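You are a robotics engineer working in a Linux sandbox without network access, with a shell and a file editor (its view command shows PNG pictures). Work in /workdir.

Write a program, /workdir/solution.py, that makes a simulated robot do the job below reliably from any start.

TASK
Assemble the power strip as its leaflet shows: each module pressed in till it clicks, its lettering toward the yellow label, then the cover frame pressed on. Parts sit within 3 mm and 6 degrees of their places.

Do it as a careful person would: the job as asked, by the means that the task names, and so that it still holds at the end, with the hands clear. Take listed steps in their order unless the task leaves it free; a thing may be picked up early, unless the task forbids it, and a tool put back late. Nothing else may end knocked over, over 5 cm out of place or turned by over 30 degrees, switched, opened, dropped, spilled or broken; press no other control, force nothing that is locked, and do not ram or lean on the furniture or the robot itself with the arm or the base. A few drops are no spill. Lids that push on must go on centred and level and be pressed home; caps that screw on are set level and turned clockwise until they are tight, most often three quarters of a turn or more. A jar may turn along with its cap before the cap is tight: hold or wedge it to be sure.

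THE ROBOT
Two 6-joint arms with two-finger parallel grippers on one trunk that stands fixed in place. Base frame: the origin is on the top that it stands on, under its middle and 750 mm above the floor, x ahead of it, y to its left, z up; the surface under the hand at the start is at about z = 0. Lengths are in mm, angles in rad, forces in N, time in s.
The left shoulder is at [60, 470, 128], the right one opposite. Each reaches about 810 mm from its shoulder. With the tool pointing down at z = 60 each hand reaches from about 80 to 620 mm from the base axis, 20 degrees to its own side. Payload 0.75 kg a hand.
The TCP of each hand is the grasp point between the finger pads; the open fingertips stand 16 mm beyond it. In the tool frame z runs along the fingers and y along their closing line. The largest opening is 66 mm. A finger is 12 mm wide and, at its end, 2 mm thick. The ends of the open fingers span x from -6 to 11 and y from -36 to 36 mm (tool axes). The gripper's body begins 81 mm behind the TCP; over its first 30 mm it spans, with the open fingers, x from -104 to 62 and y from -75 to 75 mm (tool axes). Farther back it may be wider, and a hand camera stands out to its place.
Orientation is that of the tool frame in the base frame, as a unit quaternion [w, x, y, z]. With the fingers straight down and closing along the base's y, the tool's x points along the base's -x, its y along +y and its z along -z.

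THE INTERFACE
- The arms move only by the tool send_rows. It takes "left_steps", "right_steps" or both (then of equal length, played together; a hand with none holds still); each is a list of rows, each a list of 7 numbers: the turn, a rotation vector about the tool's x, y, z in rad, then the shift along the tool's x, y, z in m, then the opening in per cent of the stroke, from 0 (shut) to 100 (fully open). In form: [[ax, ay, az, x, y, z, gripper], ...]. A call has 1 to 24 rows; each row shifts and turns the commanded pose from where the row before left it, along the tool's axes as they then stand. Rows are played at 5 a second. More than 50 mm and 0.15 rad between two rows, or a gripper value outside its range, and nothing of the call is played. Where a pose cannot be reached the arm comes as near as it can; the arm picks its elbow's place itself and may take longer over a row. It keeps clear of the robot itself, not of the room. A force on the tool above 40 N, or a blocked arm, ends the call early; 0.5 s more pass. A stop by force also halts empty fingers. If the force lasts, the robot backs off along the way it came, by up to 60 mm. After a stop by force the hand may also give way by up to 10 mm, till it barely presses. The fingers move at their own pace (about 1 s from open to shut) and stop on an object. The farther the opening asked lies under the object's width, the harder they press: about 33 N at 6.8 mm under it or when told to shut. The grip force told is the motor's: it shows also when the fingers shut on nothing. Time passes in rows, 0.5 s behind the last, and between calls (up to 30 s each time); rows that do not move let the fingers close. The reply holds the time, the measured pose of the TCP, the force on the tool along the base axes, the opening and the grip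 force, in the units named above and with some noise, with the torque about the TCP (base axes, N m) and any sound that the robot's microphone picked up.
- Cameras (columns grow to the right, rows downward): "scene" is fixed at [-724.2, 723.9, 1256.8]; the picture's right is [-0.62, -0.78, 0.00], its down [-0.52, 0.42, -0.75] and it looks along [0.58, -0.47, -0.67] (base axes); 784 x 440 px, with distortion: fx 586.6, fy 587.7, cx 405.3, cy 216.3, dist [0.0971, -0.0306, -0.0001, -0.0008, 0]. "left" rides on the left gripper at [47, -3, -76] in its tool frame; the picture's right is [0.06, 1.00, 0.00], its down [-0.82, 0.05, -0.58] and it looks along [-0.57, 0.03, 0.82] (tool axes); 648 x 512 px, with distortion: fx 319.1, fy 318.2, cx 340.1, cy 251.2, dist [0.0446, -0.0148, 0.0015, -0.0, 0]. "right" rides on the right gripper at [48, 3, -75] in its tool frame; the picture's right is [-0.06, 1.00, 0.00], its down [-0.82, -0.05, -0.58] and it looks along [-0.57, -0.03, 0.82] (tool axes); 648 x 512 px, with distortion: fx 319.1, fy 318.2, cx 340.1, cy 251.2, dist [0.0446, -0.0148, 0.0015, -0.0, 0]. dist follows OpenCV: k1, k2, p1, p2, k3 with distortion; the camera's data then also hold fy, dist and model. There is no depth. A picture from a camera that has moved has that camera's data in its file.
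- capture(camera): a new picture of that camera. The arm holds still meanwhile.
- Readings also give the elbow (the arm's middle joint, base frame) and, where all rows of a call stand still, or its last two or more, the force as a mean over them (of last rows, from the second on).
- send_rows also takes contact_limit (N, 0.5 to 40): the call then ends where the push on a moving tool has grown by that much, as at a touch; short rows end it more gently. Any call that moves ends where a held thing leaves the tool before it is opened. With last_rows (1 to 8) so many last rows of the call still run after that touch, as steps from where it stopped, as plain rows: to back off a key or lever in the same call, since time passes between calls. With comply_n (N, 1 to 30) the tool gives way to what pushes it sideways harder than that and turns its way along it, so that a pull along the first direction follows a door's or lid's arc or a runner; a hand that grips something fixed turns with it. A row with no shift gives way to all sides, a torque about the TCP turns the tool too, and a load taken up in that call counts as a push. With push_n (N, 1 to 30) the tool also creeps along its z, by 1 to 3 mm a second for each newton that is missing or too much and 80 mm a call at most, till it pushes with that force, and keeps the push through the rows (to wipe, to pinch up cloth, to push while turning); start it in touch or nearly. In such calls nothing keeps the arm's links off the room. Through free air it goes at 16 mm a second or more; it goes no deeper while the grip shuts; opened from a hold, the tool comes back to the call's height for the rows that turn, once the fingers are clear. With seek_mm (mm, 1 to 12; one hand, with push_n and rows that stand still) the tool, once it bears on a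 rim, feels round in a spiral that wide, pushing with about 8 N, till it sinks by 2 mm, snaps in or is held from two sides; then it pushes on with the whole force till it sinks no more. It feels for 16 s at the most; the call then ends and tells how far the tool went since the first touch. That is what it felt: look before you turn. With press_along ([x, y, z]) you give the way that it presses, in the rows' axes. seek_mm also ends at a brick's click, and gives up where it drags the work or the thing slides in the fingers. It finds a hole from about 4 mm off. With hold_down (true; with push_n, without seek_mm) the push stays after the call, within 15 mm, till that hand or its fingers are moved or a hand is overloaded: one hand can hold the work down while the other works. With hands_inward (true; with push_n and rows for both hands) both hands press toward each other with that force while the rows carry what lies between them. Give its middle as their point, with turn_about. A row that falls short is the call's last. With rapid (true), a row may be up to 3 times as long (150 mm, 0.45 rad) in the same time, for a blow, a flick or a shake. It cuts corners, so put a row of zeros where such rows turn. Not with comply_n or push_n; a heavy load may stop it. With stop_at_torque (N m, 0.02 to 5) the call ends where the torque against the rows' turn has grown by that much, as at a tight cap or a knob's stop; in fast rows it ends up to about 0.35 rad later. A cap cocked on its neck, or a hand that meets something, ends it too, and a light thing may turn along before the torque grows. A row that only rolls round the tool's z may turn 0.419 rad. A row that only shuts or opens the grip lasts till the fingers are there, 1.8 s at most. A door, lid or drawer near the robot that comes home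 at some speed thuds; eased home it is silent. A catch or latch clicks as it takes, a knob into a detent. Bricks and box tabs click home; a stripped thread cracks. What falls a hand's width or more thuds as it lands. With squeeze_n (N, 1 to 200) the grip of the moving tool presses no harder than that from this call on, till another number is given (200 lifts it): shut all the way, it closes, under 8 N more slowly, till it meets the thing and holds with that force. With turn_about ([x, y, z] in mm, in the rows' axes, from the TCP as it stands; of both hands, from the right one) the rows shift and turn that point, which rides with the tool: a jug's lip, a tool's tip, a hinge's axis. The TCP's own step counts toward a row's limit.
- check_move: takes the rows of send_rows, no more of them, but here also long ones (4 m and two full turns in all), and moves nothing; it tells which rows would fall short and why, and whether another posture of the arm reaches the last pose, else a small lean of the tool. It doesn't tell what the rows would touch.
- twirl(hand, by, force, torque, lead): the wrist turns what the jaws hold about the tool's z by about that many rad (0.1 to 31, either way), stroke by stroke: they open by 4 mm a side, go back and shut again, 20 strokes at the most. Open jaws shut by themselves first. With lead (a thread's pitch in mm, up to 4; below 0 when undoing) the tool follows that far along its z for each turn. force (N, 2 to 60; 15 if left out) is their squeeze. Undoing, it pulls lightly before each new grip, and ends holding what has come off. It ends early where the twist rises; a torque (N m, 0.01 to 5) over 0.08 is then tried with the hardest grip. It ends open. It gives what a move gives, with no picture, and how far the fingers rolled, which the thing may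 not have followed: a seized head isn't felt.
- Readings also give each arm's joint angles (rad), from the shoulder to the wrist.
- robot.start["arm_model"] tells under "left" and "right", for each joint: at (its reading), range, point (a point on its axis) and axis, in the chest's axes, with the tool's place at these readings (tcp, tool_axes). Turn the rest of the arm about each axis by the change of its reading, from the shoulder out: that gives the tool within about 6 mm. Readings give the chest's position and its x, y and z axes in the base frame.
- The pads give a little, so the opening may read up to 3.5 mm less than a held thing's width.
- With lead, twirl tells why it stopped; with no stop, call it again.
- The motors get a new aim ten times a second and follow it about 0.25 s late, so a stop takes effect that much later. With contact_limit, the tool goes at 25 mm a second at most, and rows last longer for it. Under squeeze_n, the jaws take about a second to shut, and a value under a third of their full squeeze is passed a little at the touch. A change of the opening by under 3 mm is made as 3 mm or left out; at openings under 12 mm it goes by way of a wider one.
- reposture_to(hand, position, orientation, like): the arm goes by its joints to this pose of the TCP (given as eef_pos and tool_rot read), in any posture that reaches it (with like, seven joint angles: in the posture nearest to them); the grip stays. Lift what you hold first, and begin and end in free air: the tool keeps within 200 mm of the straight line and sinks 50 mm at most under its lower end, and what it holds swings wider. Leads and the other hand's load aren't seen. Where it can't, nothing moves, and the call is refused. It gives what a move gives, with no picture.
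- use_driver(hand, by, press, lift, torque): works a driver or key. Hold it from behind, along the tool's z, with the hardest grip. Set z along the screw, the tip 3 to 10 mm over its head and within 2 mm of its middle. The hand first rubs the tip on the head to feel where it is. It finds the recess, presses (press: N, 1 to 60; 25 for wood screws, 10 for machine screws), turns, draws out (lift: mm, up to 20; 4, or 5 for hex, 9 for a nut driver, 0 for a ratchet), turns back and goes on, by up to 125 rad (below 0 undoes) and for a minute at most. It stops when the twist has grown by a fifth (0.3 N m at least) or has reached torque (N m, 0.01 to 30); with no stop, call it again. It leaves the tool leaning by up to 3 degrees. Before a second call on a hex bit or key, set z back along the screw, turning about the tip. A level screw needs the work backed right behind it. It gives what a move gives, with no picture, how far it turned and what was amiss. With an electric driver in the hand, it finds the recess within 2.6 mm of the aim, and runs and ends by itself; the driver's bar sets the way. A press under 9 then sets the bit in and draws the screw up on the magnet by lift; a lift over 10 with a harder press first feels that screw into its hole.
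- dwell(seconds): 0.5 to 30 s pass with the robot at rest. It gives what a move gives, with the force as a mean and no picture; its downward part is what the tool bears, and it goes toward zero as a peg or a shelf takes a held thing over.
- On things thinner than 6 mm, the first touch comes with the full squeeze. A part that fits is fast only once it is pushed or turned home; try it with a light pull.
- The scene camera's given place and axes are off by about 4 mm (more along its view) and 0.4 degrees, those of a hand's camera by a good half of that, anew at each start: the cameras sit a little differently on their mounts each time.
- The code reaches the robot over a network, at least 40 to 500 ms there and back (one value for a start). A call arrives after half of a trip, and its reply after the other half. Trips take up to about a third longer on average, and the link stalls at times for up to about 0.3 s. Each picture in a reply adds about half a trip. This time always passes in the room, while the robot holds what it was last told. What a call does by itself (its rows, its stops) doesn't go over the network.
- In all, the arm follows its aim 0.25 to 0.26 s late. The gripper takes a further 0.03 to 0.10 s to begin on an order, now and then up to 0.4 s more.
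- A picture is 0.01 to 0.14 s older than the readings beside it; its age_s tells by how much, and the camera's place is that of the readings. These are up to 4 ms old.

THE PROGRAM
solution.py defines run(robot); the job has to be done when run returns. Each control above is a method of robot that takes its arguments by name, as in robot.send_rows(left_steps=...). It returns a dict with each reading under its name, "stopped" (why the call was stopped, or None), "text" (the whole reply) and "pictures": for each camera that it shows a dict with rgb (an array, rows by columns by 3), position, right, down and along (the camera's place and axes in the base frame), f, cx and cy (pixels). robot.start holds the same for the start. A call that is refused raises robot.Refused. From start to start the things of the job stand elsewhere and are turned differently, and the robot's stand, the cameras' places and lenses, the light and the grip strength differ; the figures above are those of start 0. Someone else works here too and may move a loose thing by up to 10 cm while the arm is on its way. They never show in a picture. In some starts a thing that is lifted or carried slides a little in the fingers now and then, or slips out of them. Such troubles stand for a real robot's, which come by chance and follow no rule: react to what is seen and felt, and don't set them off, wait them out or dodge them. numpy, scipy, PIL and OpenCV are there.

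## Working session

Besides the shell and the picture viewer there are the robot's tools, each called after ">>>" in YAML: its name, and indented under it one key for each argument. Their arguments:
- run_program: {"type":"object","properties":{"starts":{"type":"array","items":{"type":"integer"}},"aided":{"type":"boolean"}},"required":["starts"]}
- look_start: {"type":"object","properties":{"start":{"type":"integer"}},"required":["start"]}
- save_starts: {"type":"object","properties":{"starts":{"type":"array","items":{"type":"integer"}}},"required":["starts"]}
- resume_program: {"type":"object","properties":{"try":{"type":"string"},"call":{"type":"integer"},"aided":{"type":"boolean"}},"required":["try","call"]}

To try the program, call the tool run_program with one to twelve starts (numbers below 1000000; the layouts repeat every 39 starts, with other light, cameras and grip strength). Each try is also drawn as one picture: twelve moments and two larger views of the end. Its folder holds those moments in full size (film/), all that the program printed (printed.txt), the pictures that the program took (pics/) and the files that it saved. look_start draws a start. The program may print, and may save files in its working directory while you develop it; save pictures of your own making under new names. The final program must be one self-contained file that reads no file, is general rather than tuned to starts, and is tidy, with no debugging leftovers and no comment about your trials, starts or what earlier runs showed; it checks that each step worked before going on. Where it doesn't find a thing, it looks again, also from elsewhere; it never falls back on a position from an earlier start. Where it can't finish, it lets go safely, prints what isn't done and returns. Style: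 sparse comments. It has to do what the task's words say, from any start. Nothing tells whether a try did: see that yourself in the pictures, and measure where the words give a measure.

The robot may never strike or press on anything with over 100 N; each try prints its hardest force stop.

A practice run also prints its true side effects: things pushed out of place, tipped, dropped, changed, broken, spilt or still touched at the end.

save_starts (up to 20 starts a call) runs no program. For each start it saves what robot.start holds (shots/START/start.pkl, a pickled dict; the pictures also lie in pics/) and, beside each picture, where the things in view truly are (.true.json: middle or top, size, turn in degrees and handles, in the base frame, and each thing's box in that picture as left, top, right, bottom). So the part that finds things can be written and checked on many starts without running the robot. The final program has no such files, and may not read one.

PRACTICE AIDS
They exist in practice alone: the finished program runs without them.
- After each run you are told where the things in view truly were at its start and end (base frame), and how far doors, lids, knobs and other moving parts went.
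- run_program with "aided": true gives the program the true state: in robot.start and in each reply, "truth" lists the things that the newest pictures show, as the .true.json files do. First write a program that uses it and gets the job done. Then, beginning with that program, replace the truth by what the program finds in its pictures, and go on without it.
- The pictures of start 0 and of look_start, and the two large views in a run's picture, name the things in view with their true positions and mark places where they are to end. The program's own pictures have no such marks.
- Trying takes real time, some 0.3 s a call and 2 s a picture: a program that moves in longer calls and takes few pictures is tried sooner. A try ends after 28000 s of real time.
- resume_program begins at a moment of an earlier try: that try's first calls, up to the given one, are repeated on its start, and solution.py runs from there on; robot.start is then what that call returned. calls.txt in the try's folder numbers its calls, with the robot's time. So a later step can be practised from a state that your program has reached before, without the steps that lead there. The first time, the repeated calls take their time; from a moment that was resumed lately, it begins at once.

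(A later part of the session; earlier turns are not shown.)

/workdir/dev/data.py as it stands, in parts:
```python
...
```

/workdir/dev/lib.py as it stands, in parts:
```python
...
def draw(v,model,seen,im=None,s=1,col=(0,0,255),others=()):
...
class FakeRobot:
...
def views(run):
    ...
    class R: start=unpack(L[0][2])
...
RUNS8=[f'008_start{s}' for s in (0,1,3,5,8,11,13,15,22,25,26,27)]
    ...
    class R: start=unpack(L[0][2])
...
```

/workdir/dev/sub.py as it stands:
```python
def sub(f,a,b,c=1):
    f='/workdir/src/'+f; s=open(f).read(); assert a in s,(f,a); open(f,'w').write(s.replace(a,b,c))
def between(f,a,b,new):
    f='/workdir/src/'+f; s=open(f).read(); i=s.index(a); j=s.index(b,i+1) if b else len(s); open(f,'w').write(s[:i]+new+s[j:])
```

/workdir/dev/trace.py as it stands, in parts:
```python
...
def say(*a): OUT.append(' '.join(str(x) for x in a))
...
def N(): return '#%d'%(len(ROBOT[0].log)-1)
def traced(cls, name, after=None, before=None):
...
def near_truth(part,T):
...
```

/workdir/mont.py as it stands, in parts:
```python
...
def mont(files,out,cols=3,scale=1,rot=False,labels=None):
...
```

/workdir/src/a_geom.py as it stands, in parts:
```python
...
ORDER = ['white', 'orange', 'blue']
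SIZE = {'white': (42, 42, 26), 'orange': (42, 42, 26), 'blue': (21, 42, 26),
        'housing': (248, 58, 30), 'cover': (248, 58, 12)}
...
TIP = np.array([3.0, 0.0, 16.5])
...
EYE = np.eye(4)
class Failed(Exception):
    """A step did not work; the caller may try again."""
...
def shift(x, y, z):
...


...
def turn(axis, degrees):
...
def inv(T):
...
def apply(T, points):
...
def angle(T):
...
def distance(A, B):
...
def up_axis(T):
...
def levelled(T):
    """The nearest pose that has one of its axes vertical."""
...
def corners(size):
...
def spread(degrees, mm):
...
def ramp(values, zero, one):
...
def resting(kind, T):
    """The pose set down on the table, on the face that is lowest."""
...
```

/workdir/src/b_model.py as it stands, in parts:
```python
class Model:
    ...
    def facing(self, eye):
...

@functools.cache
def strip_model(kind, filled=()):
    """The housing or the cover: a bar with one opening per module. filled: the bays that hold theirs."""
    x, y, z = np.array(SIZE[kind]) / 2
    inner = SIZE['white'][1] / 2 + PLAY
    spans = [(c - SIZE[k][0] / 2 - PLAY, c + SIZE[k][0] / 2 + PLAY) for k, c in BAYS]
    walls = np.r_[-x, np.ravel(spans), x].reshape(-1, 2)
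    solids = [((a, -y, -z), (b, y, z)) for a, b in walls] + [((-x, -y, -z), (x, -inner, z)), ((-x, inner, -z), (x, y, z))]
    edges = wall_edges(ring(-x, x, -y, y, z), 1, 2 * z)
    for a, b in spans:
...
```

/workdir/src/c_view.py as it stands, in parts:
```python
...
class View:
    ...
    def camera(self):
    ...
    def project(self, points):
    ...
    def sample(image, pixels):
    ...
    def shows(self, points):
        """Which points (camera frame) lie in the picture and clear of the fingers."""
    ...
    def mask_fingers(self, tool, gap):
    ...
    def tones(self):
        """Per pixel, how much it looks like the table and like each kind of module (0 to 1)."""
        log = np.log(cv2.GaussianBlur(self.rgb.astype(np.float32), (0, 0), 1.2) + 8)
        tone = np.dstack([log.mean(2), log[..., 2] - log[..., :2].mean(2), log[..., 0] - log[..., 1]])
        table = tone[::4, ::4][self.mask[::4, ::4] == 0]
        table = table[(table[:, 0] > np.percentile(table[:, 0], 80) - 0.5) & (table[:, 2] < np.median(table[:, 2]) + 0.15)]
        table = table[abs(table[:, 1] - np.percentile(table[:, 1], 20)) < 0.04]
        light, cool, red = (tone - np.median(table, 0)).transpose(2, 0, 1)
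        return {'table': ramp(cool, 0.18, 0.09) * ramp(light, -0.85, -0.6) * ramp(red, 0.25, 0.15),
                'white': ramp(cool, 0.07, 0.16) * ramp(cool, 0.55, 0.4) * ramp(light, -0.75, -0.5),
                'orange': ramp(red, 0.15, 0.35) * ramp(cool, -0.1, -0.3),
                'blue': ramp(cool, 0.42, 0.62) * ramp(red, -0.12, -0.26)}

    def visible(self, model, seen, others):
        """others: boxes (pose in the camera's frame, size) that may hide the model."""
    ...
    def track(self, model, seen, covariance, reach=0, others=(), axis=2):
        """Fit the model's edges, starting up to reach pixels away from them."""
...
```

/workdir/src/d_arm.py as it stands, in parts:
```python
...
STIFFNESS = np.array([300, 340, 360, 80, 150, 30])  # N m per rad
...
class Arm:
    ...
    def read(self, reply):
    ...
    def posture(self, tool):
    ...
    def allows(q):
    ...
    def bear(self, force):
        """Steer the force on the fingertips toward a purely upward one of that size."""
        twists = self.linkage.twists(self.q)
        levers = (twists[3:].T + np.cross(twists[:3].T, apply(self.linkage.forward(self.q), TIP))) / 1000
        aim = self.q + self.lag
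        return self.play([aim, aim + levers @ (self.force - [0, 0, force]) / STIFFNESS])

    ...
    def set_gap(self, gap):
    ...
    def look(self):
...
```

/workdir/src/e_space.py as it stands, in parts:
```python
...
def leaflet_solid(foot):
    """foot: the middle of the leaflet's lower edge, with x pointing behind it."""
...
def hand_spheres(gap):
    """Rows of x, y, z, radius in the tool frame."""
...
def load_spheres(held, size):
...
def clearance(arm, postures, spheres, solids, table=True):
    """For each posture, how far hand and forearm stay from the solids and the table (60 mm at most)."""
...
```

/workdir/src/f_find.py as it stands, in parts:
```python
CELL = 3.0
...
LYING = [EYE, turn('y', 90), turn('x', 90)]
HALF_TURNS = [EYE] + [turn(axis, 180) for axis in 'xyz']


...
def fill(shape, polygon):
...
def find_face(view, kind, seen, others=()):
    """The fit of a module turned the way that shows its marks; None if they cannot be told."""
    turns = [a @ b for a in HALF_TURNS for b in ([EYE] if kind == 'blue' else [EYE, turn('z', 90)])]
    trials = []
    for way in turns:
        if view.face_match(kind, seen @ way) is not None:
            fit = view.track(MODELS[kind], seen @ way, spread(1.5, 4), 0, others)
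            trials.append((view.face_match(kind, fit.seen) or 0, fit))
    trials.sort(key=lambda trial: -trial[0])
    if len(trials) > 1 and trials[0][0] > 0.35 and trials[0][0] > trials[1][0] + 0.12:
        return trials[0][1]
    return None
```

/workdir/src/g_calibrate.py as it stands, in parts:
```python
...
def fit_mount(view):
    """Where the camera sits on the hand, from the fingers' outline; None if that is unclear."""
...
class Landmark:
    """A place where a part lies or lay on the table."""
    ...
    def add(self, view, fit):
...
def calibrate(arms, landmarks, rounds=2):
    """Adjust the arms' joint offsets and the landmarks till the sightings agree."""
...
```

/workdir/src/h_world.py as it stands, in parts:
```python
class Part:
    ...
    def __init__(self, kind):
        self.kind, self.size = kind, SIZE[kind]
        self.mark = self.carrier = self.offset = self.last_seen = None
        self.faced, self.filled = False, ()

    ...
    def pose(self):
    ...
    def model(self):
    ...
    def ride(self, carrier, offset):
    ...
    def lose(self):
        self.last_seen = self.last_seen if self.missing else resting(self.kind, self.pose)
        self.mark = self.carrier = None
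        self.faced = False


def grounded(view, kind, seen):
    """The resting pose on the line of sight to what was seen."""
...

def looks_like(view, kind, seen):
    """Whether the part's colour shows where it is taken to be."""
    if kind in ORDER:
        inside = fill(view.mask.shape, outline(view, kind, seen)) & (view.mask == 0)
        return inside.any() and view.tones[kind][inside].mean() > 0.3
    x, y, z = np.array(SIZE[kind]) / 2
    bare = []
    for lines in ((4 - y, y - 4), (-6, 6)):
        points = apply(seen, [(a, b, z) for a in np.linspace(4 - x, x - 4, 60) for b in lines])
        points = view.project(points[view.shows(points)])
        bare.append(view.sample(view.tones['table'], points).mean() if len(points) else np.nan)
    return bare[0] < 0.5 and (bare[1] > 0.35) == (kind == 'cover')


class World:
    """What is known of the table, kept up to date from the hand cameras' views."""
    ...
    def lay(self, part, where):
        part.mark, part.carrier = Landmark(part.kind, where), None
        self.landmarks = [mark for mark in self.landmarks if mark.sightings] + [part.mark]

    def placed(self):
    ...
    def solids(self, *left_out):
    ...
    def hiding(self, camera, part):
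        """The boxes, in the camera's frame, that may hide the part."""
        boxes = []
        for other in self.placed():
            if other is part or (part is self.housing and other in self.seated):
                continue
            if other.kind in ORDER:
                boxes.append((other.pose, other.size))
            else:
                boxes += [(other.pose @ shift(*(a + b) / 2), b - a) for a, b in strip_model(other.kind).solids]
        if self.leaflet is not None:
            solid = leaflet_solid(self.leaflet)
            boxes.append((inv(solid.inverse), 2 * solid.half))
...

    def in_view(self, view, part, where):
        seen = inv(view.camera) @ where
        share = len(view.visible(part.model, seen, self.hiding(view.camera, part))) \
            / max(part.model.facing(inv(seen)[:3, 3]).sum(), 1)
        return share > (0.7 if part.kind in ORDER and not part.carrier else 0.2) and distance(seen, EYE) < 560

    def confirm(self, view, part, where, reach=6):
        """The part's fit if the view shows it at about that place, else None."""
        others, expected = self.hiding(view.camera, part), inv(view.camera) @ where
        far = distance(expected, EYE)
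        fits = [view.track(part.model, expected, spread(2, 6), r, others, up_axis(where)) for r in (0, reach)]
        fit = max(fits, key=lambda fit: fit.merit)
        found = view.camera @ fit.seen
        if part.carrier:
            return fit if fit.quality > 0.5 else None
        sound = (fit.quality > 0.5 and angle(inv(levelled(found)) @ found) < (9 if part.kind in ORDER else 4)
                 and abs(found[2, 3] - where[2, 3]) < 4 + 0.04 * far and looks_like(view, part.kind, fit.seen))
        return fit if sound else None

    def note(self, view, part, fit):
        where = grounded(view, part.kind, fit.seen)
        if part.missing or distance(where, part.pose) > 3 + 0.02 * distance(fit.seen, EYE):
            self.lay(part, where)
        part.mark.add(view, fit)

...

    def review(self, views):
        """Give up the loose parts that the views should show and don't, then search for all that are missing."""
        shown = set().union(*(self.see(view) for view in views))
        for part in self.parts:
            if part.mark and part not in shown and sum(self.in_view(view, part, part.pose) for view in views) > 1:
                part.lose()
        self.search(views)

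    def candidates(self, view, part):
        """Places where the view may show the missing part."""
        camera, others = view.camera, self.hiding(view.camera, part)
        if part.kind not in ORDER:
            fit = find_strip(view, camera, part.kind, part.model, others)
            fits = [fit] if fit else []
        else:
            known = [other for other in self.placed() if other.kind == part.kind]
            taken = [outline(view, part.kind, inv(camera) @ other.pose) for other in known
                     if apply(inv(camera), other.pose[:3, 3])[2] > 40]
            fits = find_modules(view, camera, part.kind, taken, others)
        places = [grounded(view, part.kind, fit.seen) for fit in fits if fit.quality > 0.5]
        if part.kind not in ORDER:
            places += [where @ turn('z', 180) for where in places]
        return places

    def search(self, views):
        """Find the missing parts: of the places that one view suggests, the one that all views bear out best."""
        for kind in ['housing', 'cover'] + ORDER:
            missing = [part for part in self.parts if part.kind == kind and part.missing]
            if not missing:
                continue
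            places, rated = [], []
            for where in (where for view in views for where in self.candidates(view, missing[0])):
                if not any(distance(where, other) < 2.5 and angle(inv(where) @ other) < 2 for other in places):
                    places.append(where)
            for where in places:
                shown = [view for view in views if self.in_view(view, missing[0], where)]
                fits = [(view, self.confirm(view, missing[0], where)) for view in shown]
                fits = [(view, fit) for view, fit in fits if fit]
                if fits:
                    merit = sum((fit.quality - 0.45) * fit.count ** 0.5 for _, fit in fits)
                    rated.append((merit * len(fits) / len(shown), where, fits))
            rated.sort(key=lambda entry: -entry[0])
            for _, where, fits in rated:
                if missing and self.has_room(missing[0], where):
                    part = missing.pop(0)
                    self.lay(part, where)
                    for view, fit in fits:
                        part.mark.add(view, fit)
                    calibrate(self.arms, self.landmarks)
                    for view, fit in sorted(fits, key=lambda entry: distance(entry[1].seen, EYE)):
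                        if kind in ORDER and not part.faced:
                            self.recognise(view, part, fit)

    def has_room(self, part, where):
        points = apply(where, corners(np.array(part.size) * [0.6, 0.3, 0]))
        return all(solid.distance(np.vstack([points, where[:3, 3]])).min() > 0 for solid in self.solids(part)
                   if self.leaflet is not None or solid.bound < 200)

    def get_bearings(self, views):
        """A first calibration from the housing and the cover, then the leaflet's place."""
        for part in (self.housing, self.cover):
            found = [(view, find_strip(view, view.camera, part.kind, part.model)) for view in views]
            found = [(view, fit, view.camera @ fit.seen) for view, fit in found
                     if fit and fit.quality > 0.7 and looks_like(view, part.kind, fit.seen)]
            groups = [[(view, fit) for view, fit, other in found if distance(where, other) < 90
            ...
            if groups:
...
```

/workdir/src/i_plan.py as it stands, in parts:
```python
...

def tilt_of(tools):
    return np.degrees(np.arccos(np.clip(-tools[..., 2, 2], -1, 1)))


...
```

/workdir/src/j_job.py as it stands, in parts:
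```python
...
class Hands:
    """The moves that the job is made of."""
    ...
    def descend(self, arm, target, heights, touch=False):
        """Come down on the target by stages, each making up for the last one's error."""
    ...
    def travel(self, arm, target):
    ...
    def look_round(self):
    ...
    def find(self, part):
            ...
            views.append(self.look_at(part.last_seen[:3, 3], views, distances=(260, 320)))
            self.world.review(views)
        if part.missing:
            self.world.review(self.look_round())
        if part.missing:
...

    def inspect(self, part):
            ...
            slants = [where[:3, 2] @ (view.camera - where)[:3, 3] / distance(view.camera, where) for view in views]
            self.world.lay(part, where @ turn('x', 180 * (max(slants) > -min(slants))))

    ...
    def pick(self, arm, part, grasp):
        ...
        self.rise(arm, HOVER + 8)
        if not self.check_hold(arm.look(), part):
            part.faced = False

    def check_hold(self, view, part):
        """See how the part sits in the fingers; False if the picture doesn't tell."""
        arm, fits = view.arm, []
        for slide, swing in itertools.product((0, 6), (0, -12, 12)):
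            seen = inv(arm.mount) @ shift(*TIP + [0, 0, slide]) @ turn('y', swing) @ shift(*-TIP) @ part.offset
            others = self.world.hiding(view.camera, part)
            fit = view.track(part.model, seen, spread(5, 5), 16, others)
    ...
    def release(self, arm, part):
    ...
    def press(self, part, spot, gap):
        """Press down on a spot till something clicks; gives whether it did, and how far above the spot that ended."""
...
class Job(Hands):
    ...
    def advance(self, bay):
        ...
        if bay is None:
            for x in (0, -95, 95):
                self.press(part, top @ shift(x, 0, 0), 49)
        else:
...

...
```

View /workdir/v/a.png

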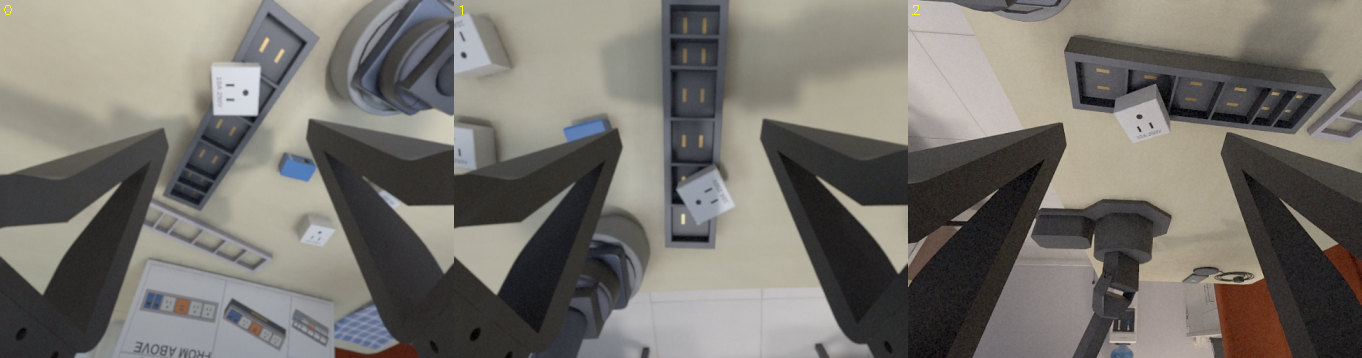

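```bash
cd /workdir && python3 - <<'E'
exec(open('/workdir/dev/sub.py').read())
open('/workdir/src/f_find.py','a').write('''
def blocks(kind):
    """The boxes (centre, size) that a part is made of."""
    if kind in ORDER:
        return [(np.zeros(3), np.array(SIZE[kind]))]
    return [((a + b) / 2, b - a) for a, b in strip_model(kind).solids]


def shadow(kind, where, eye, span):
    """The part as it shows from the eye on the plane through its middle; the sides of a pale part count less."""
    image = np.zeros((2 * span + 1,) * 2, np.float32)
    upward = [corners(1)[:, k] * where[2, k] > 0.25 for k in range(3)]
    for only, weight in [(slice(None), 1 if kind in ('orange', 'blue') else 0.3)] + [(u, 1) for u in upward if u.any()]:
        for centre, size in blocks(kind):
            rays = apply(where, centre + corners(size)[only]) - eye
            points = (eye + rays * (where[2, 3] - eye[2]) / rays[:, 2:] - where[:3, 3])[:, 1::-1] / CELL + span
            cv2.fillConvexPoly(image, cv2.convexHull(np.rint(points * 8).astype(np.int32)), weight, shift=3)
    return image


def match_shadows(clues, kind, middle, turns, reach):
    """For each turn, the score and the pose near the middle at which the part best covers the clues of all views."""
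    span = int(np.linalg.norm(SIZE[kind]) * 0.65 / CELL)
    wide = span + int((reach + 30) / CELL)
    plane = middle + CELL * np.moveaxis(np.mgrid[-wide:wide + 1, -wide:wide + 1, :1][..., 0], 0, -1)
    spots = np.mgrid[-reach:reach + 1:CELL, -reach:reach + 1:CELL, 6:70:5].reshape(3, -1).T + middle * [1, 1, 0]
    scores = np.zeros((len(turns), len(spots)), np.float32)
    for view, clue in clues:
        eye, points = view.camera[:3, 3], apply(inv(view.camera), plane)
        plan = view.sample(clue, view.project(points)) * view.shows(points)
        cells = (eye + (spots - eye) * (middle[2] - eye[2]) / (spots[:, 2:] - eye[2]) - middle)[:, :2] / CELL
        cells = tuple(np.clip(np.rint(cells).astype(int) + wide - span, 0, 2 * (wide - span)).T)
        for score, way in zip(scores, turns):
            score += cv2.matchTemplate(plan, shadow(kind, shift(*middle) @ way, eye, span), cv2.TM_CCORR)[cells]
    for score, way in zip(scores, turns):
        score[spots[:, 2] < abs(way[2, :3]) @ SIZE[kind] / 2 - 5] = -np.inf
    return [(score.max(), shift(*spots[score.argmax()]) @ way) for score, way in zip(scores, turns)]


def find_strays(clues, kind, near):
    """Likely poses of a part that may lie anyhow, on or against other things.

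    clues: views, each with a picture that is 1 where the part's colour is unexplained and -1 where it is absent.
    """
    def best(middle, turns, reach):
        return sorted(match_shadows(clues, kind, np.r_[middle[:2], 36], turns, reach), key=lambda match: -match[0])

    step = 15 if kind in ORDER else 4
    score, rough = best(near, [turn('z', yaw) for yaw in range(0, 180, step)], 150)[0]
    if score < 20:
        return []
    if kind in ORDER:
        level, yaws, pitches, rolls = EYE, range(0, 360, 15), range(0, 91, 15), range(-75, 91, 15)
    else:
        level, yaws, pitches, rolls = pose(rough[:3, :3]), np.arange(-6, 7, 3), range(-20, 21, 5), range(-45, 46, 15)
        yaws = np.r_[yaws, yaws + 180]
    turns = [level @ turn('z', a) @ turn('y', b) @ turn('x', c) for a, b, c in itertools.product(yaws, pitches, rolls)]
    found = []
    for _, where in best(rough[:3, 3], turns, 24):
        if all(angle(inv(other @ way) @ where) > 1.4 * step for other in found for way in symmetries(kind)):
            found.append(where)
            if len(found) == 12:
                break
    return found

''')
sub('f_find.py','''HALF_TURNS = [EYE] + [turn(axis, 180) for axis in 'xyz']
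''','''

@functools.cache
def symmetries(kind):
    """The turns that leave the part's shape as it is."""
    if kind not in ORDER:
        return [EYE]
    return [turn('x', a) @ turn('z', b) for a in (0, 180) for b in range(0, 360, 180 if kind == 'blue' else 90)]
''')
sub('f_find.py','''    turns = [a @ b for a in HALF_TURNS for b in ([EYE] if kind == 'blue' else [EYE, turn('z', 90)])]
    trials = []
    for way in turns:''','''    trials = []
    for way in symmetries(kind):''')
f='h_world.py'
sub(f,'''        boxes = []
        for other in self.placed():
            if other is part or (part is self.housing and other in self.seated):
                continue
            if other.kind in ORDER:
                boxes.append((other.pose, other.size))
            else:
                boxes += [(other.pose @ shift(*(a + b) / 2), b - a) for a, b in strip_model(other.kind).solids]
''','''        boxes = [(other.pose @ shift(*centre), size) for other in self.placed() for centre, size in blocks(other.kind)
                 if other is not part and not (part is self.housing and other in self.seated)]
''')
between(f,'    def in_view(','    def note(','''    def in_view(self, view, part, where):
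        seen = inv(view.camera) @ where
        share = len(view.visible(part.model, seen, self.hiding(view.camera, part))) \\
            / max(part.model.facing(inv(seen)[:3, 3]).sum(), 1)
        needed = 0.2 if part.kind not in ORDER else 0.6 if on_table(part.kind, where) else 0.35
        return share > needed and distance(seen, EYE) < 560

    def confirm(self, view, part, where, reach=6):
        """The part's fit if the view shows it at about that place, else None."""
        others, expected = self.hiding(view.camera, part), inv(view.camera) @ where
        flat = on_table(part.kind, where)
        doubt = spread(2 if flat else 5, 6)
        fit = max((view.track(part.model, expected, doubt, r, others, up_axis(where)) for r in (0, reach)),
                  key=lambda fit: fit.merit)
        found = view.camera @ fit.seen
        lean = np.degrees(np.arccos(min(found[2, :3] @ where[2, :3], 1)))
        sound = (fit.quality > 0.5 and lean < (4 if flat and part.kind not in ORDER else 9 if flat else 14)
                 and abs(found[2, 3] - where[2, 3]) < 4 + 0.04 * distance(expected, EYE)
                 and looks_like(view, part.kind, fit.seen, flat))
        return fit if sound else None

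''')
sub(f,'''def looks_like(view, kind, seen):''','''def on_table(kind, where):
    rest = resting(kind, where)
    return distance(rest, where) < 5 and angle(inv(rest) @ where) < (8 if kind in ORDER else 2)


def looks_like(view, kind, seen, flat=True):''')
sub(f,"return bare[0] < 0.5 and (bare[1] > 0.35) == (kind == 'cover')","return bare[0] < 0.5 and (not flat or (bare[1] > 0.35) == (kind == 'cover'))")
between(f,'    def note(','    def review(','''    def place(self, part, where):
        """Take the part to lie there, on the table or else on something."""
        if on_table(part.kind, where) or part is self.housing:
            self.lay(part, where)
        else:
            part.ride(self.housing, inv(self.housing.pose) @ where)

    def note(self, view, part, fit, afresh=False):
        if part.mark:
            where = grounded(view, part.kind, fit.seen)
            if afresh or distance(where, part.pose) > 3 + 0.02 * distance(fit.seen, EYE):
                self.lay(part, where)
            part.mark.add(view, fit)
        else:
            part.offset = inv(self.housing.pose) @ view.camera @ fit.seen

    def recognise(self, view, part, fit):
        """Tell which way round the module lies, if the view shows its marks."""
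        fit = find_face(view, part.kind, fit.seen, self.hiding(view.camera, part))
        if fit:
            part.faced = True
            self.note(view, part, fit, afresh=True)

    def see(self, view, wanted=None):
        """Update the loose parts that the view shows; gives their fits."""
        fits = {}
        for part in self.placed():
            if part in self.seated or part.carrier in self.arms or not self.in_view(view, part, part.pose):
                continue
            fit = self.confirm(view, part, part.pose, 20 if part is wanted else 6)
            if fit:
                fits[part] = fit
                self.note(view, part, fit)
                if part.kind in ORDER and not part.faced:
                    self.recognise(view, part, fit)
        calibrate(self.arms, self.landmarks)
        return fits

''')
between(f,'    def review(','    def candidates(','''    def review(self, views):
        """Give up the loose parts that the views should show and don't, then search for all that are missing."""
        shown = set().union(*(self.see(view) for view in views))
        for part in self.placed():
            if part not in shown and part not in self.seated and part.carrier not in self.arms:
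                if sum(self.in_view(view, part, part.pose) for view in views) > 1:
                    part.lose()
        self.search(views)

    def clue(self, view, kind):
        """1 where the picture has the part's colour and no known thing explains it, -1 where it hasn't."""
        kinds = (kind,) if kind in ('orange', 'blue') else ('white', 'cover')
        boxes = [(part.pose @ shift(*centre), size + 2) for part in self.placed() if part.kind in kinds
                 for centre, size in blocks(part.kind)]
        if 'white' in kinds and self.leaflet is not None:
            solid = leaflet_solid(self.leaflet)
            boxes.append((inv(solid.inverse), 2 * solid.half))
        clue = 2 * view.tones[kinds[0]] - 1
        for where, size in boxes:
            points = apply(inv(view.camera) @ where, load_spheres(EYE, size)[:, :3])
            points = view.project(points[(points[:, 2] > 20) & (abs(points[:, :2]).max(1) < 1.4 * points[:, 2])])
            if len(points) > 2:
                known = fill(clue.shape, cv2.convexHull(points.astype(np.float32))[:, 0])
                clue[known] = np.minimum(clue[known], 0)
        return clue.astype(np.float32)

    def strays(self, views, part):
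        """Places where the views may show the missing part, however it has fallen."""
        places = []
        for where in find_strays([(view, self.clue(view, part.kind)) for view in views], part.kind, part.last_seen[:3, 3]):
            for view in [view for view in views if self.in_view(view, part, where)][:3]:
                seen, others = inv(view.camera) @ where, self.hiding(view.camera, part)
                for reach in (10, 4, 0):
                    fit = view.track(part.model, seen, spread(8, 5), reach, others, up_axis(where))
                    seen = fit.seen
                if fit.quality > 0.5:
                    flat = on_table(part.kind, view.camera @ seen)
                    places.append(grounded(view, part.kind, seen) if flat else view.camera @ seen)
        return places

''')
between(f,'    def search(','    def get_bearings(','''    def search(self, views):
        """Find the missing parts: of the places that one view suggests, the one that all views bear out best."""
        for kind in ['housing', 'cover'] + ORDER:
            missing = [part for part in self.parts if part.kind == kind and part.missing]
            if not missing:
                continue
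            first = max(missing, key=lambda part: part.fallen)
            suggested = [where for view in views for where in self.candidates(view, first)]
            if first.fallen and len(views) > 1 and not self.housing.missing:
                suggested += self.strays(views, first)
            places, rated = [], []
            for where in suggested:
                if not any(distance(where, other) < 2.5 and angle(inv(where) @ other) < 2 for other in places):
                    places.append(where)
            for where in places:
                shown = [view for view in views if self.in_view(view, first, where)]
                fits = [(view, self.confirm(view, first, where)) for view in shown]
                fits = [(view, fit) for view, fit in fits if fit]
                if len(fits) > first.fallen:
                    merit = sum((fit.quality - 0.45) * fit.count ** 0.5 for _, fit in fits)
                    rated.append((merit * len(fits) / len(shown), where, fits))
            for _, where, fits in sorted(rated, key=lambda entry: -entry[0]):
                if missing and self.has_room(first, where):
                    self.adopt(missing.pop(0), where, fits)

    def adopt(self, part, where, fits):
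        self.place(part, where)
        if part.mark:
            for view, fit in fits:
                part.mark.add(view, fit)
            calibrate(self.arms, self.landmarks)
        for view, fit in sorted(fits, key=lambda entry: distance(entry[1].seen, EYE)):
            if part.kind in ORDER and not part.faced:
                self.recognise(view, part, fit)

    def has_room(self, part, where):
        if part.kind == 'cover' and not on_table(part.kind, where):
            return True
        points = apply(where, corners(np.array(part.size) * [0.6, 0.3, 0]))
        depth = 0 if on_table(part.kind, where) else 10
        return all(solid.distance(np.vstack([points, where[:3, 3]])).min() > -depth for solid in self.solids(part)
                   if self.leaflet is not None or solid.bound < 200)

''')
sub(f,"self.faced, self.filled = False, ()","self.faced = self.fallen = False\n        self.filled = ()")
sub(f,'''        self.mark = self.carrier = None
        self.faced = False''','''        self.fallen = self.fallen or self.carrier is not None
        self.mark = self.carrier = None
        self.faced = False''')
sub(f,'''        part.mark, part.carrier = Landmark(part.kind, where), None
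''','''        part.mark, part.carrier = Landmark(part.kind, where), None
''')
f='j_job.py'
sub(f,'''            self.world.review(views)
        if part.missing:
            self.world.review(self.look_round())''','''            if len(views) > part.fallen:
                self.world.review(views)
        if part.missing:
            self.world.review(views + self.look_round())''')
sub(f,"self.world.lay(part, where @ turn('x', 180 * (max(slants) > -min(slants))))","self.world.place(part, where @ turn('x', 180 * (max(slants) > -min(slants))))")
sub(f,'''        if not self.check_hold(arm.look(), part):
            part.faced = False

''','''        if not self.check_hold(arm.look(), part) or bite(part) < 4:
            arm.trouble.append(arm.q)
            self.set_down(arm, part, where)
            raise Failed(f'the {part.kind} part sits badly in the fingers')

''')
sub(f,'''        self.check_hold(arm.look(), part)
        self.descend(arm, place @ inv(part.offset), [16, 6])
        self.descend(arm, place @ inv(part.offset), [0], touch=True)
        self.release(arm, part)
        self.world.lay(part, part.pose)
''','''        self.check_hold(arm.look(), part)
        self.set_down(arm, part, place)

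    def set_down(self, arm, part, place):
        self.descend(arm, place @ inv(part.offset), [16, 6])
        self.descend(arm, place @ inv(part.offset), [0], touch=True)
        self.release(arm, part)
        self.world.place(part, place)
''')
sub(f,'''            for x in (0, -95, 95):
                self.press(part, top @ shift(x, 0, 0), 49)''','''            any(self.press(part, top @ shift(x, 0, 0), 49)[0] for x in (0, -70, 70))''')
sub('i_plan.py','''def tilt_of(''','''def bite(part):
    """How far the fingertips reach onto the held part."""
    grasp = inv(part.offset)
    back = -grasp[:3, 2]
    return ((np.array(part.size) / 2 - np.sign(back) * apply(grasp, TIP)) / np.maximum(abs(back), 1e-3)).min()


def tilt_of(''')
sub('d_arm.py',"levers @ (self.force - [0, 0, force]) / STIFFNESS","levers @ ((self.force - [0, 0, force]) * [0.6, 0.6, 1]) / STIFFNESS")
E
cat > dev/inject.py <<'E'

RNG=np.random.default_rng(int(time.time())); DONE=set()
_ins=Hands.insert
def ins(s,arm,part,bay):
    if bay not in DONE and RNG.random()<DROP:
        DONE.add(bay); H=s.world.housing.pose
        for _ in range(200):
            x=RNG.uniform(-110,110) if bay is not None else RNG.uniform(-50,50)
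            T=H@shift(x,RNG.uniform(-32,32),RNG.uniform(52,66) if bay is not None else 50)@turn('z',RNG.uniform(-70,70)*RNG.choice([.1,1]))@inv(part.offset)
            q=arm.posture(T)
            if arm.allows(q) and clearance(arm,q,np.vstack([hand_spheres(66),load_spheres(part.offset,part.size)]),s.world.solids())[0]>8: break
        s.travel(arm,T); say(N(),'INJECT DROP'); arm.set_gap(66); raise Failed('injected')
    return _ins(s,arm,part,bay)
Hands.insert=ins
DROP=.8
traced(World,'adopt',lambda w,r,p,T,fits: say('  ',N(),'adopt',p.kind,T[:3,3].round(),'lean %.0f'%angle(inv(levelled(T))@T),'up',up_axis(T),'faced',p.faced,['%.2f'%f.quality for v,f in fits],near_truth(p,T)) if p.fallen else 0)
E
./build.sh dev/hook.py dev/trace.py dev/inject.py dev/ex6.py
cat > dev/t28.py <<'E'
exec(open('/workdir/dev/lib.py').read()); import time
arms,V=views('015_start0'); W=World(arms); S=V[:10]
for a in arms: a.mount=next(m for m in (fit_mount(v) for v in S if v.arm is a) if m is not None)
for v in V: v.mask_fingers(inv(v.arm.mount),v.gap)
W.get_bearings(S); W.search(S)
p=min((p for p in W.modules),key=lambda p:np.linalg.norm(p.pose[:3,3]-[245,-213,13])); p.ride(W.housing,shift(-30,20,40)); p.lose()
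U=[v for v in V if v.call in (45,48)]; t=time.time(); W.review(U); print(time.time()-t,p.missing or (p.pose.round(2),p.faced))
E
python3 dev/t28.py
```

```text
1802 solution.py
0.9574177265167236 True
```

```bash
cd /workdir && cat >> dev/t28.py <<'E'
C=[(v,W.clue(v,'white')) for v in U]
r=sorted(match_shadows(C,'white',np.r_[p.last_seen[:2,3],36],[turn('z',y) for y in range(0,180,15)],150),key=lambda m:-m[0]); print([(round(s),T[:3,3]) for s,T in r[:3]],p.last_seen[:3,3])
mont([cv2.cvtColor(((c+1)*127).astype(np.uint8),cv2.COLOR_GRAY2BGR) for v,c in C],'/workdir/v/a.png',2,.6)
E
python3 dev/t28.py
```

```text
0.6261990070343018 True
[(458, array([  88.97, -121.9 ,   46.  ])), (458, array([  88.97, -121.9 ,   46.  ])), (438, array([  88.97, -121.9 ,   46.  ]))] [115.97 -88.9   13.  ]
```

View /workdir/v/a.png

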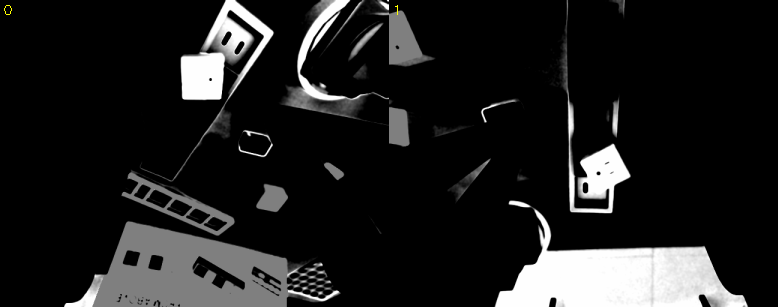

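```bash
cd /workdir && cat > dev/t29.py <<'E'
exec(open('/workdir/dev/lib.py').read())
for run in ['015_start0','015_start2','015_start4']+RUNS8[1:12:2]:
    arms,V=views(run); W=World(arms); S=V[:10]
    for a in arms: a.mount=next((m for m in (fit_mount(v) for v in S if v.arm is a) if m is not None),a.mount)
    for v in S: v.mask_fingers(inv(v.arm.mount),v.gap)
    W.get_bearings(S); W.search(S); R={'housing':[],'cover':[],'white':[]}
    for v in S:
        log=np.log(cv2.GaussianBlur(v.rgb.astype(np.float32),(0,0),1.2)+8).mean(2); t=np.median(log[(v.tones['table']>.9)&(v.mask==0)])
        for p in W.placed():
            if p.kind not in R or not W.in_view(v,p,p.pose): continue
            f=W.confirm(v,p,p.pose)
            if not f: continue
            x,y,z=np.array(p.size)/2; P=apply(f.seen,[(a,b,z) for a in np.linspace(4-x,x-4,30) for b in ((4-y,y-4) if p.kind!='white' else (3,y-4))]); P=P[v.shows(P)]
            if len(P): R[p.kind]+=list(v.sample(log,v.project(P))-t)
    print(run,{k:np.percentile(x,[5,50,95]).round(2).tolist() for k,x in R.items() if x})
E
python3 dev/t29.py & sed -i 's/^C=\[.*//; s/^r=sorted.*//; s/^mont.*//' dev/t28.py; echo "print(p.fallen,W.housing.missing,[q.missing for q in W.parts])" >> dev/t28.py; python3 dev/t28.py; wait
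```

```text
0.8435235023498535 True
True False [False, False, False, False, True, False, False, False]
015_start0 {'housing': [-0.77, -0.54, -0.31], 'cover': [-0.33, -0.08, 0.08], 'white': [0.21, 0.38, 0.46]}
015_start2 {'housing': [-0.85, -0.64, -0.34], 'cover': [-0.34, -0.09, 0.04], 'white': [0.06, 0.31, 0.41]}
015_start4 {'housing': [-0.92, -0.74, -0.55], 'cover': [-0.27, -0.09, 0.09], 'white': [0.1, 0.31, 0.46]}
008_start1 {'housing': [-0.9, -0.72, -0.46], 'cover': [-0.22, -0.04, 0.05], 'white': [0.11, 0.29, 0.36]}
008_start5 {'housing': [-0.85, -0.7, -0.56], 'cover': [-0.16, -0.06, 0.11], 'white': [0.14, 0.24, 0.33]}
008_start11 {'housing': [-0.8, -0.65, -0.44], 'cover': [-0.16, -0.03, 0.06], 'white': [0.07, 0.18, 0.37]}
008_start15 {'housing': [-0.78, -0.62, -0.5], 'cover': [-0.2, -0.07, 0.07], 'white': [0.11, 0.23, 0.35]}
008_start25 {'housing': [-0.92, -0.67, -0.48], 'cover': [-0.4, -0.05, 0.08], 'white': [-0.18, 0.12, 0.26]}
008_start27 {'housing': [-0.65, -0.5, -0.3], 'cover': [-0.21, -0.02, 0.08], 'white': [0.26, 0.32, 0.38]}
```

```bash
cd /workdir && python3 - <<'E'
exec(open('/workdir/dev/sub.py').read())
sub('c_view.py',"""                'orange': ramp(red""","""                'pale': ramp(cool, 0.07, 0.16) * ramp(cool, 0.55, 0.4) * ramp(light, -0.45, -0.25),
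                'orange': ramp(red""")
sub('h_world.py',"clue = 2 * view.tones[kinds[0]] - 1","clue = 2 * view.tones['pale' if 'white' in kinds else kind] - 1")
E
cat >> dev/t28.py <<'E'
for T in find_strays([(v,W.clue(v,'white')) for v in U],'white',p.last_seen[:3,3])[:5]: print(T[:3,3],T[2,:3],[W.in_view(v,p,T) for v in U])
for T in W.strays(U,p)[:6]: print(T[:3,3],T[2,:3],[f and f.quality for f in [W.confirm(v,p,T) for v in U]],W.has_room(p,T))
E
python3 dev/t28.py
```

```text
0.617419958114624 True
True False [False, False, False, False, True, False, False, False]
[  91.97 -121.9    41.  ] [0. 0. 1.] [np.True_, np.True_]
[  91.97 -121.9    56.  ] [ 0.   -0.71  0.71] [np.True_, np.True_]
[  88.97 -118.9    46.  ] [ 0.   -0.71  0.71] [np.True_, np.True_]
[  91.97 -118.9    46.  ] [-0.26  0.25  0.93] [np.True_, np.True_]
[  91.97 -121.9    56.  ] [-0.71  0.    0.71] [np.True_, np.True_]
```

```bash
cd /workdir && cat >> dev/t28.py <<'E'
T=find_strays([(v,W.clue(v,'white')) for v in U],'white',p.last_seen[:3,3])[0]; ims=[]
for v in U:
    seen=inv(v.camera)@T; o=W.hiding(v.camera,p); c=v.project(seen[:3,3]).astype(int)
    for reach in (None,10,4,0):
        if reach is not None: f=v.track(p.model,seen,spread(8,5),reach,o,2); seen=f.seen; print(reach,f.quality,f.count,(v.camera@seen)[:3,3])
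        im=draw(v,p.model,seen,s=2,others=o); ims.append(im[2*c[1]-130:2*c[1]+130,2*c[0]-130:2*c[0]+130])
mont(ims,'/workdir/v/a.png',4,1)
E
python3 dev/t28.py | tail -6
```

```text
10 0.911377434644358 138 [  91.23 -121.63   46.79]
4 0.9008797846661806 138 [  91.14 -121.64   47.07]
0 0.9007434628397077 138 [  91.14 -121.63   47.08]
10 0.6959747366938326 164 [  92.   -120.02   45.55]
4 0.7051364201544228 164 [  91.97 -119.95   45.59]
0 0.7039329313107526 164 [  91.97 -119.94   45.61]
```

View /workdir/v/a.png

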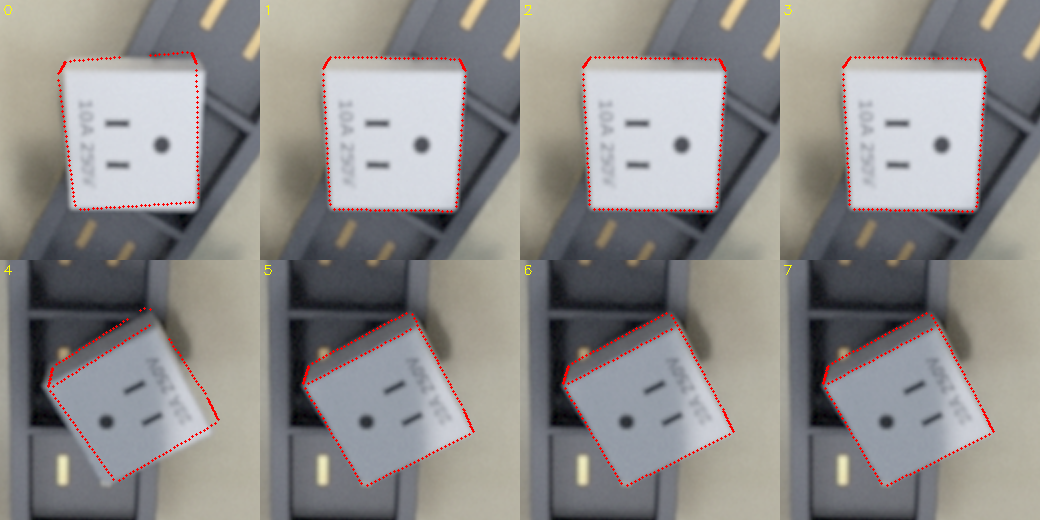

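```bash
cd /workdir && grep -n "def " src/h_world.py | tr '\n' ' '; sed -n '/def strays/,/def search/p' src/h_world.py | head -40 | tail -28
```

```text
5:    def __init__(self, kind): 12:    def missing(self): 16:    def pose(self): 22:    def model(self): 27:    def ride(self, carrier, offset): 30:    def lose(self): 37:def grounded(view, kind, seen): 46:def on_table(kind, where): 51:def looks_like(view, kind, seen, flat=True): 68:    def __init__(self, arms): 74:    def lay(self, part, where): 78:    def placed(self): 82:    def load(self, arm): 85:    def fitted(self): 88:    def solids(self, *left_out): 94:    def hiding(self, camera, part): 103:    def in_view(self, view, part, where): 110:    def confirm(self, view, part, where, reach=6): 124:    def place(self, part, where): 131:    def note(self, view, part, fit, afresh=False): 140:    def recognise(self, view, part, fit): 147:    def see(self, view, wanted=None): 162:    def review(self, views): 171:    def clue(self, view, kind): 188:    def strays(self, views, part): 202:    def candidates(self, view, part): 218:    def search(self, views): 243:    def adopt(self, part, where, fits): 253:    def has_room(self, part, where): 261:    def get_bearings(self, views):         for where in find_strays([(view, self.clue(view, part.kind)) for view in views], part.kind, part.last_seen[:3, 3]):
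            for view in [view for view in views if self.in_view(view, part, where)][:3]:
                seen, others = inv(view.camera) @ where, self.hiding(view.camera, part)
                for reach in (10, 4, 0):
                    fit = view.track(part.model, seen, spread(8, 5), reach, others, up_axis(where))
                    seen = fit.seen
                if fit.quality > 0.5:
                    flat = on_table(part.kind, view.camera @ seen)
                    places.append(grounded(view, part.kind, seen) if flat else view.camera @ seen)
        return places

    def candidates(self, view, part):
        """Places where the view may show the missing part."""
        camera, others = view.camera, self.hiding(view.camera, part)
        if part.kind not in ORDER:
            fit = find_strip(view, camera, part.kind, part.model, others)
            fits = [fit] if fit else []
        else:
            known = [other for other in self.placed() if other.kind == part.kind]
            taken = [outline(view, part.kind, inv(camera) @ other.pose) for other in known
                     if apply(inv(camera), other.pose[:3, 3])[2] > 40]
            fits = find_modules(view, camera, part.kind, taken, others)
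        places = [grounded(view, part.kind, fit.seen) for fit in fits if fit.quality > 0.5]
        if part.kind not in ORDER:
            places += [where @ turn('z', 180) for where in places]
        return places

    def search(self, views):
```

```bash
cd /workdir; ls; wc -l src/*.py dev/*.py
```

```text
__pycache__
build.sh
dev
mont.py
pics
runs
shots
solution.py
src
start0
tab.py
v
   140 src/a_geom.py
   118 src/b_model.py
   187 src/c_view.py
   151 src/d_arm.py
   102 src/e_space.py
   215 src/f_find.py
    52 src/g_calibrate.py
   281 src/h_world.py
   176 src/i_plan.py
   297 src/j_job.py
    49 dev/base.py
    33 dev/collect.py
    13 dev/data.py
   129 dev/ef.py
    23 dev/ex2.py
    11 dev/ex3.py
    20 dev/ex4.py
    28 dev/ex5.py
     7 dev/ex6.py
    40 dev/ex7.py
    15 dev/ex8.py
    19 dev/hook.py
    16 dev/inject.py
    62 dev/lib.py
     4 dev/sub.py
    19 dev/t1.py
    10 dev/t10.py
    19 dev/t11.py
    10 dev/t12.py
    21 dev/t13.py
     3 dev/t14.py
    16 dev/t15.py
    15 dev/t16.py
    16 dev/t17.py
    10 dev/t18.py
    18 dev/t19.py
    32 dev/t2.py
    17 dev/t20.py
    11 dev/t21.py
    29 dev/t22.py
     8 dev/t23.py
     6 dev/t24.py
    18 dev/t25.py
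    14 dev/t26.py
    11 dev/t27.py
    20 dev/t28.py
    15 dev/t29.py
    12 dev/t3.py
    15 dev/t4.py
    35 dev/t5.py
    24 dev/t6.py
    47 dev/t7.py
    19 dev/t8.py
     7 dev/t9.py
    36 dev/trace.py
  2721 total
```

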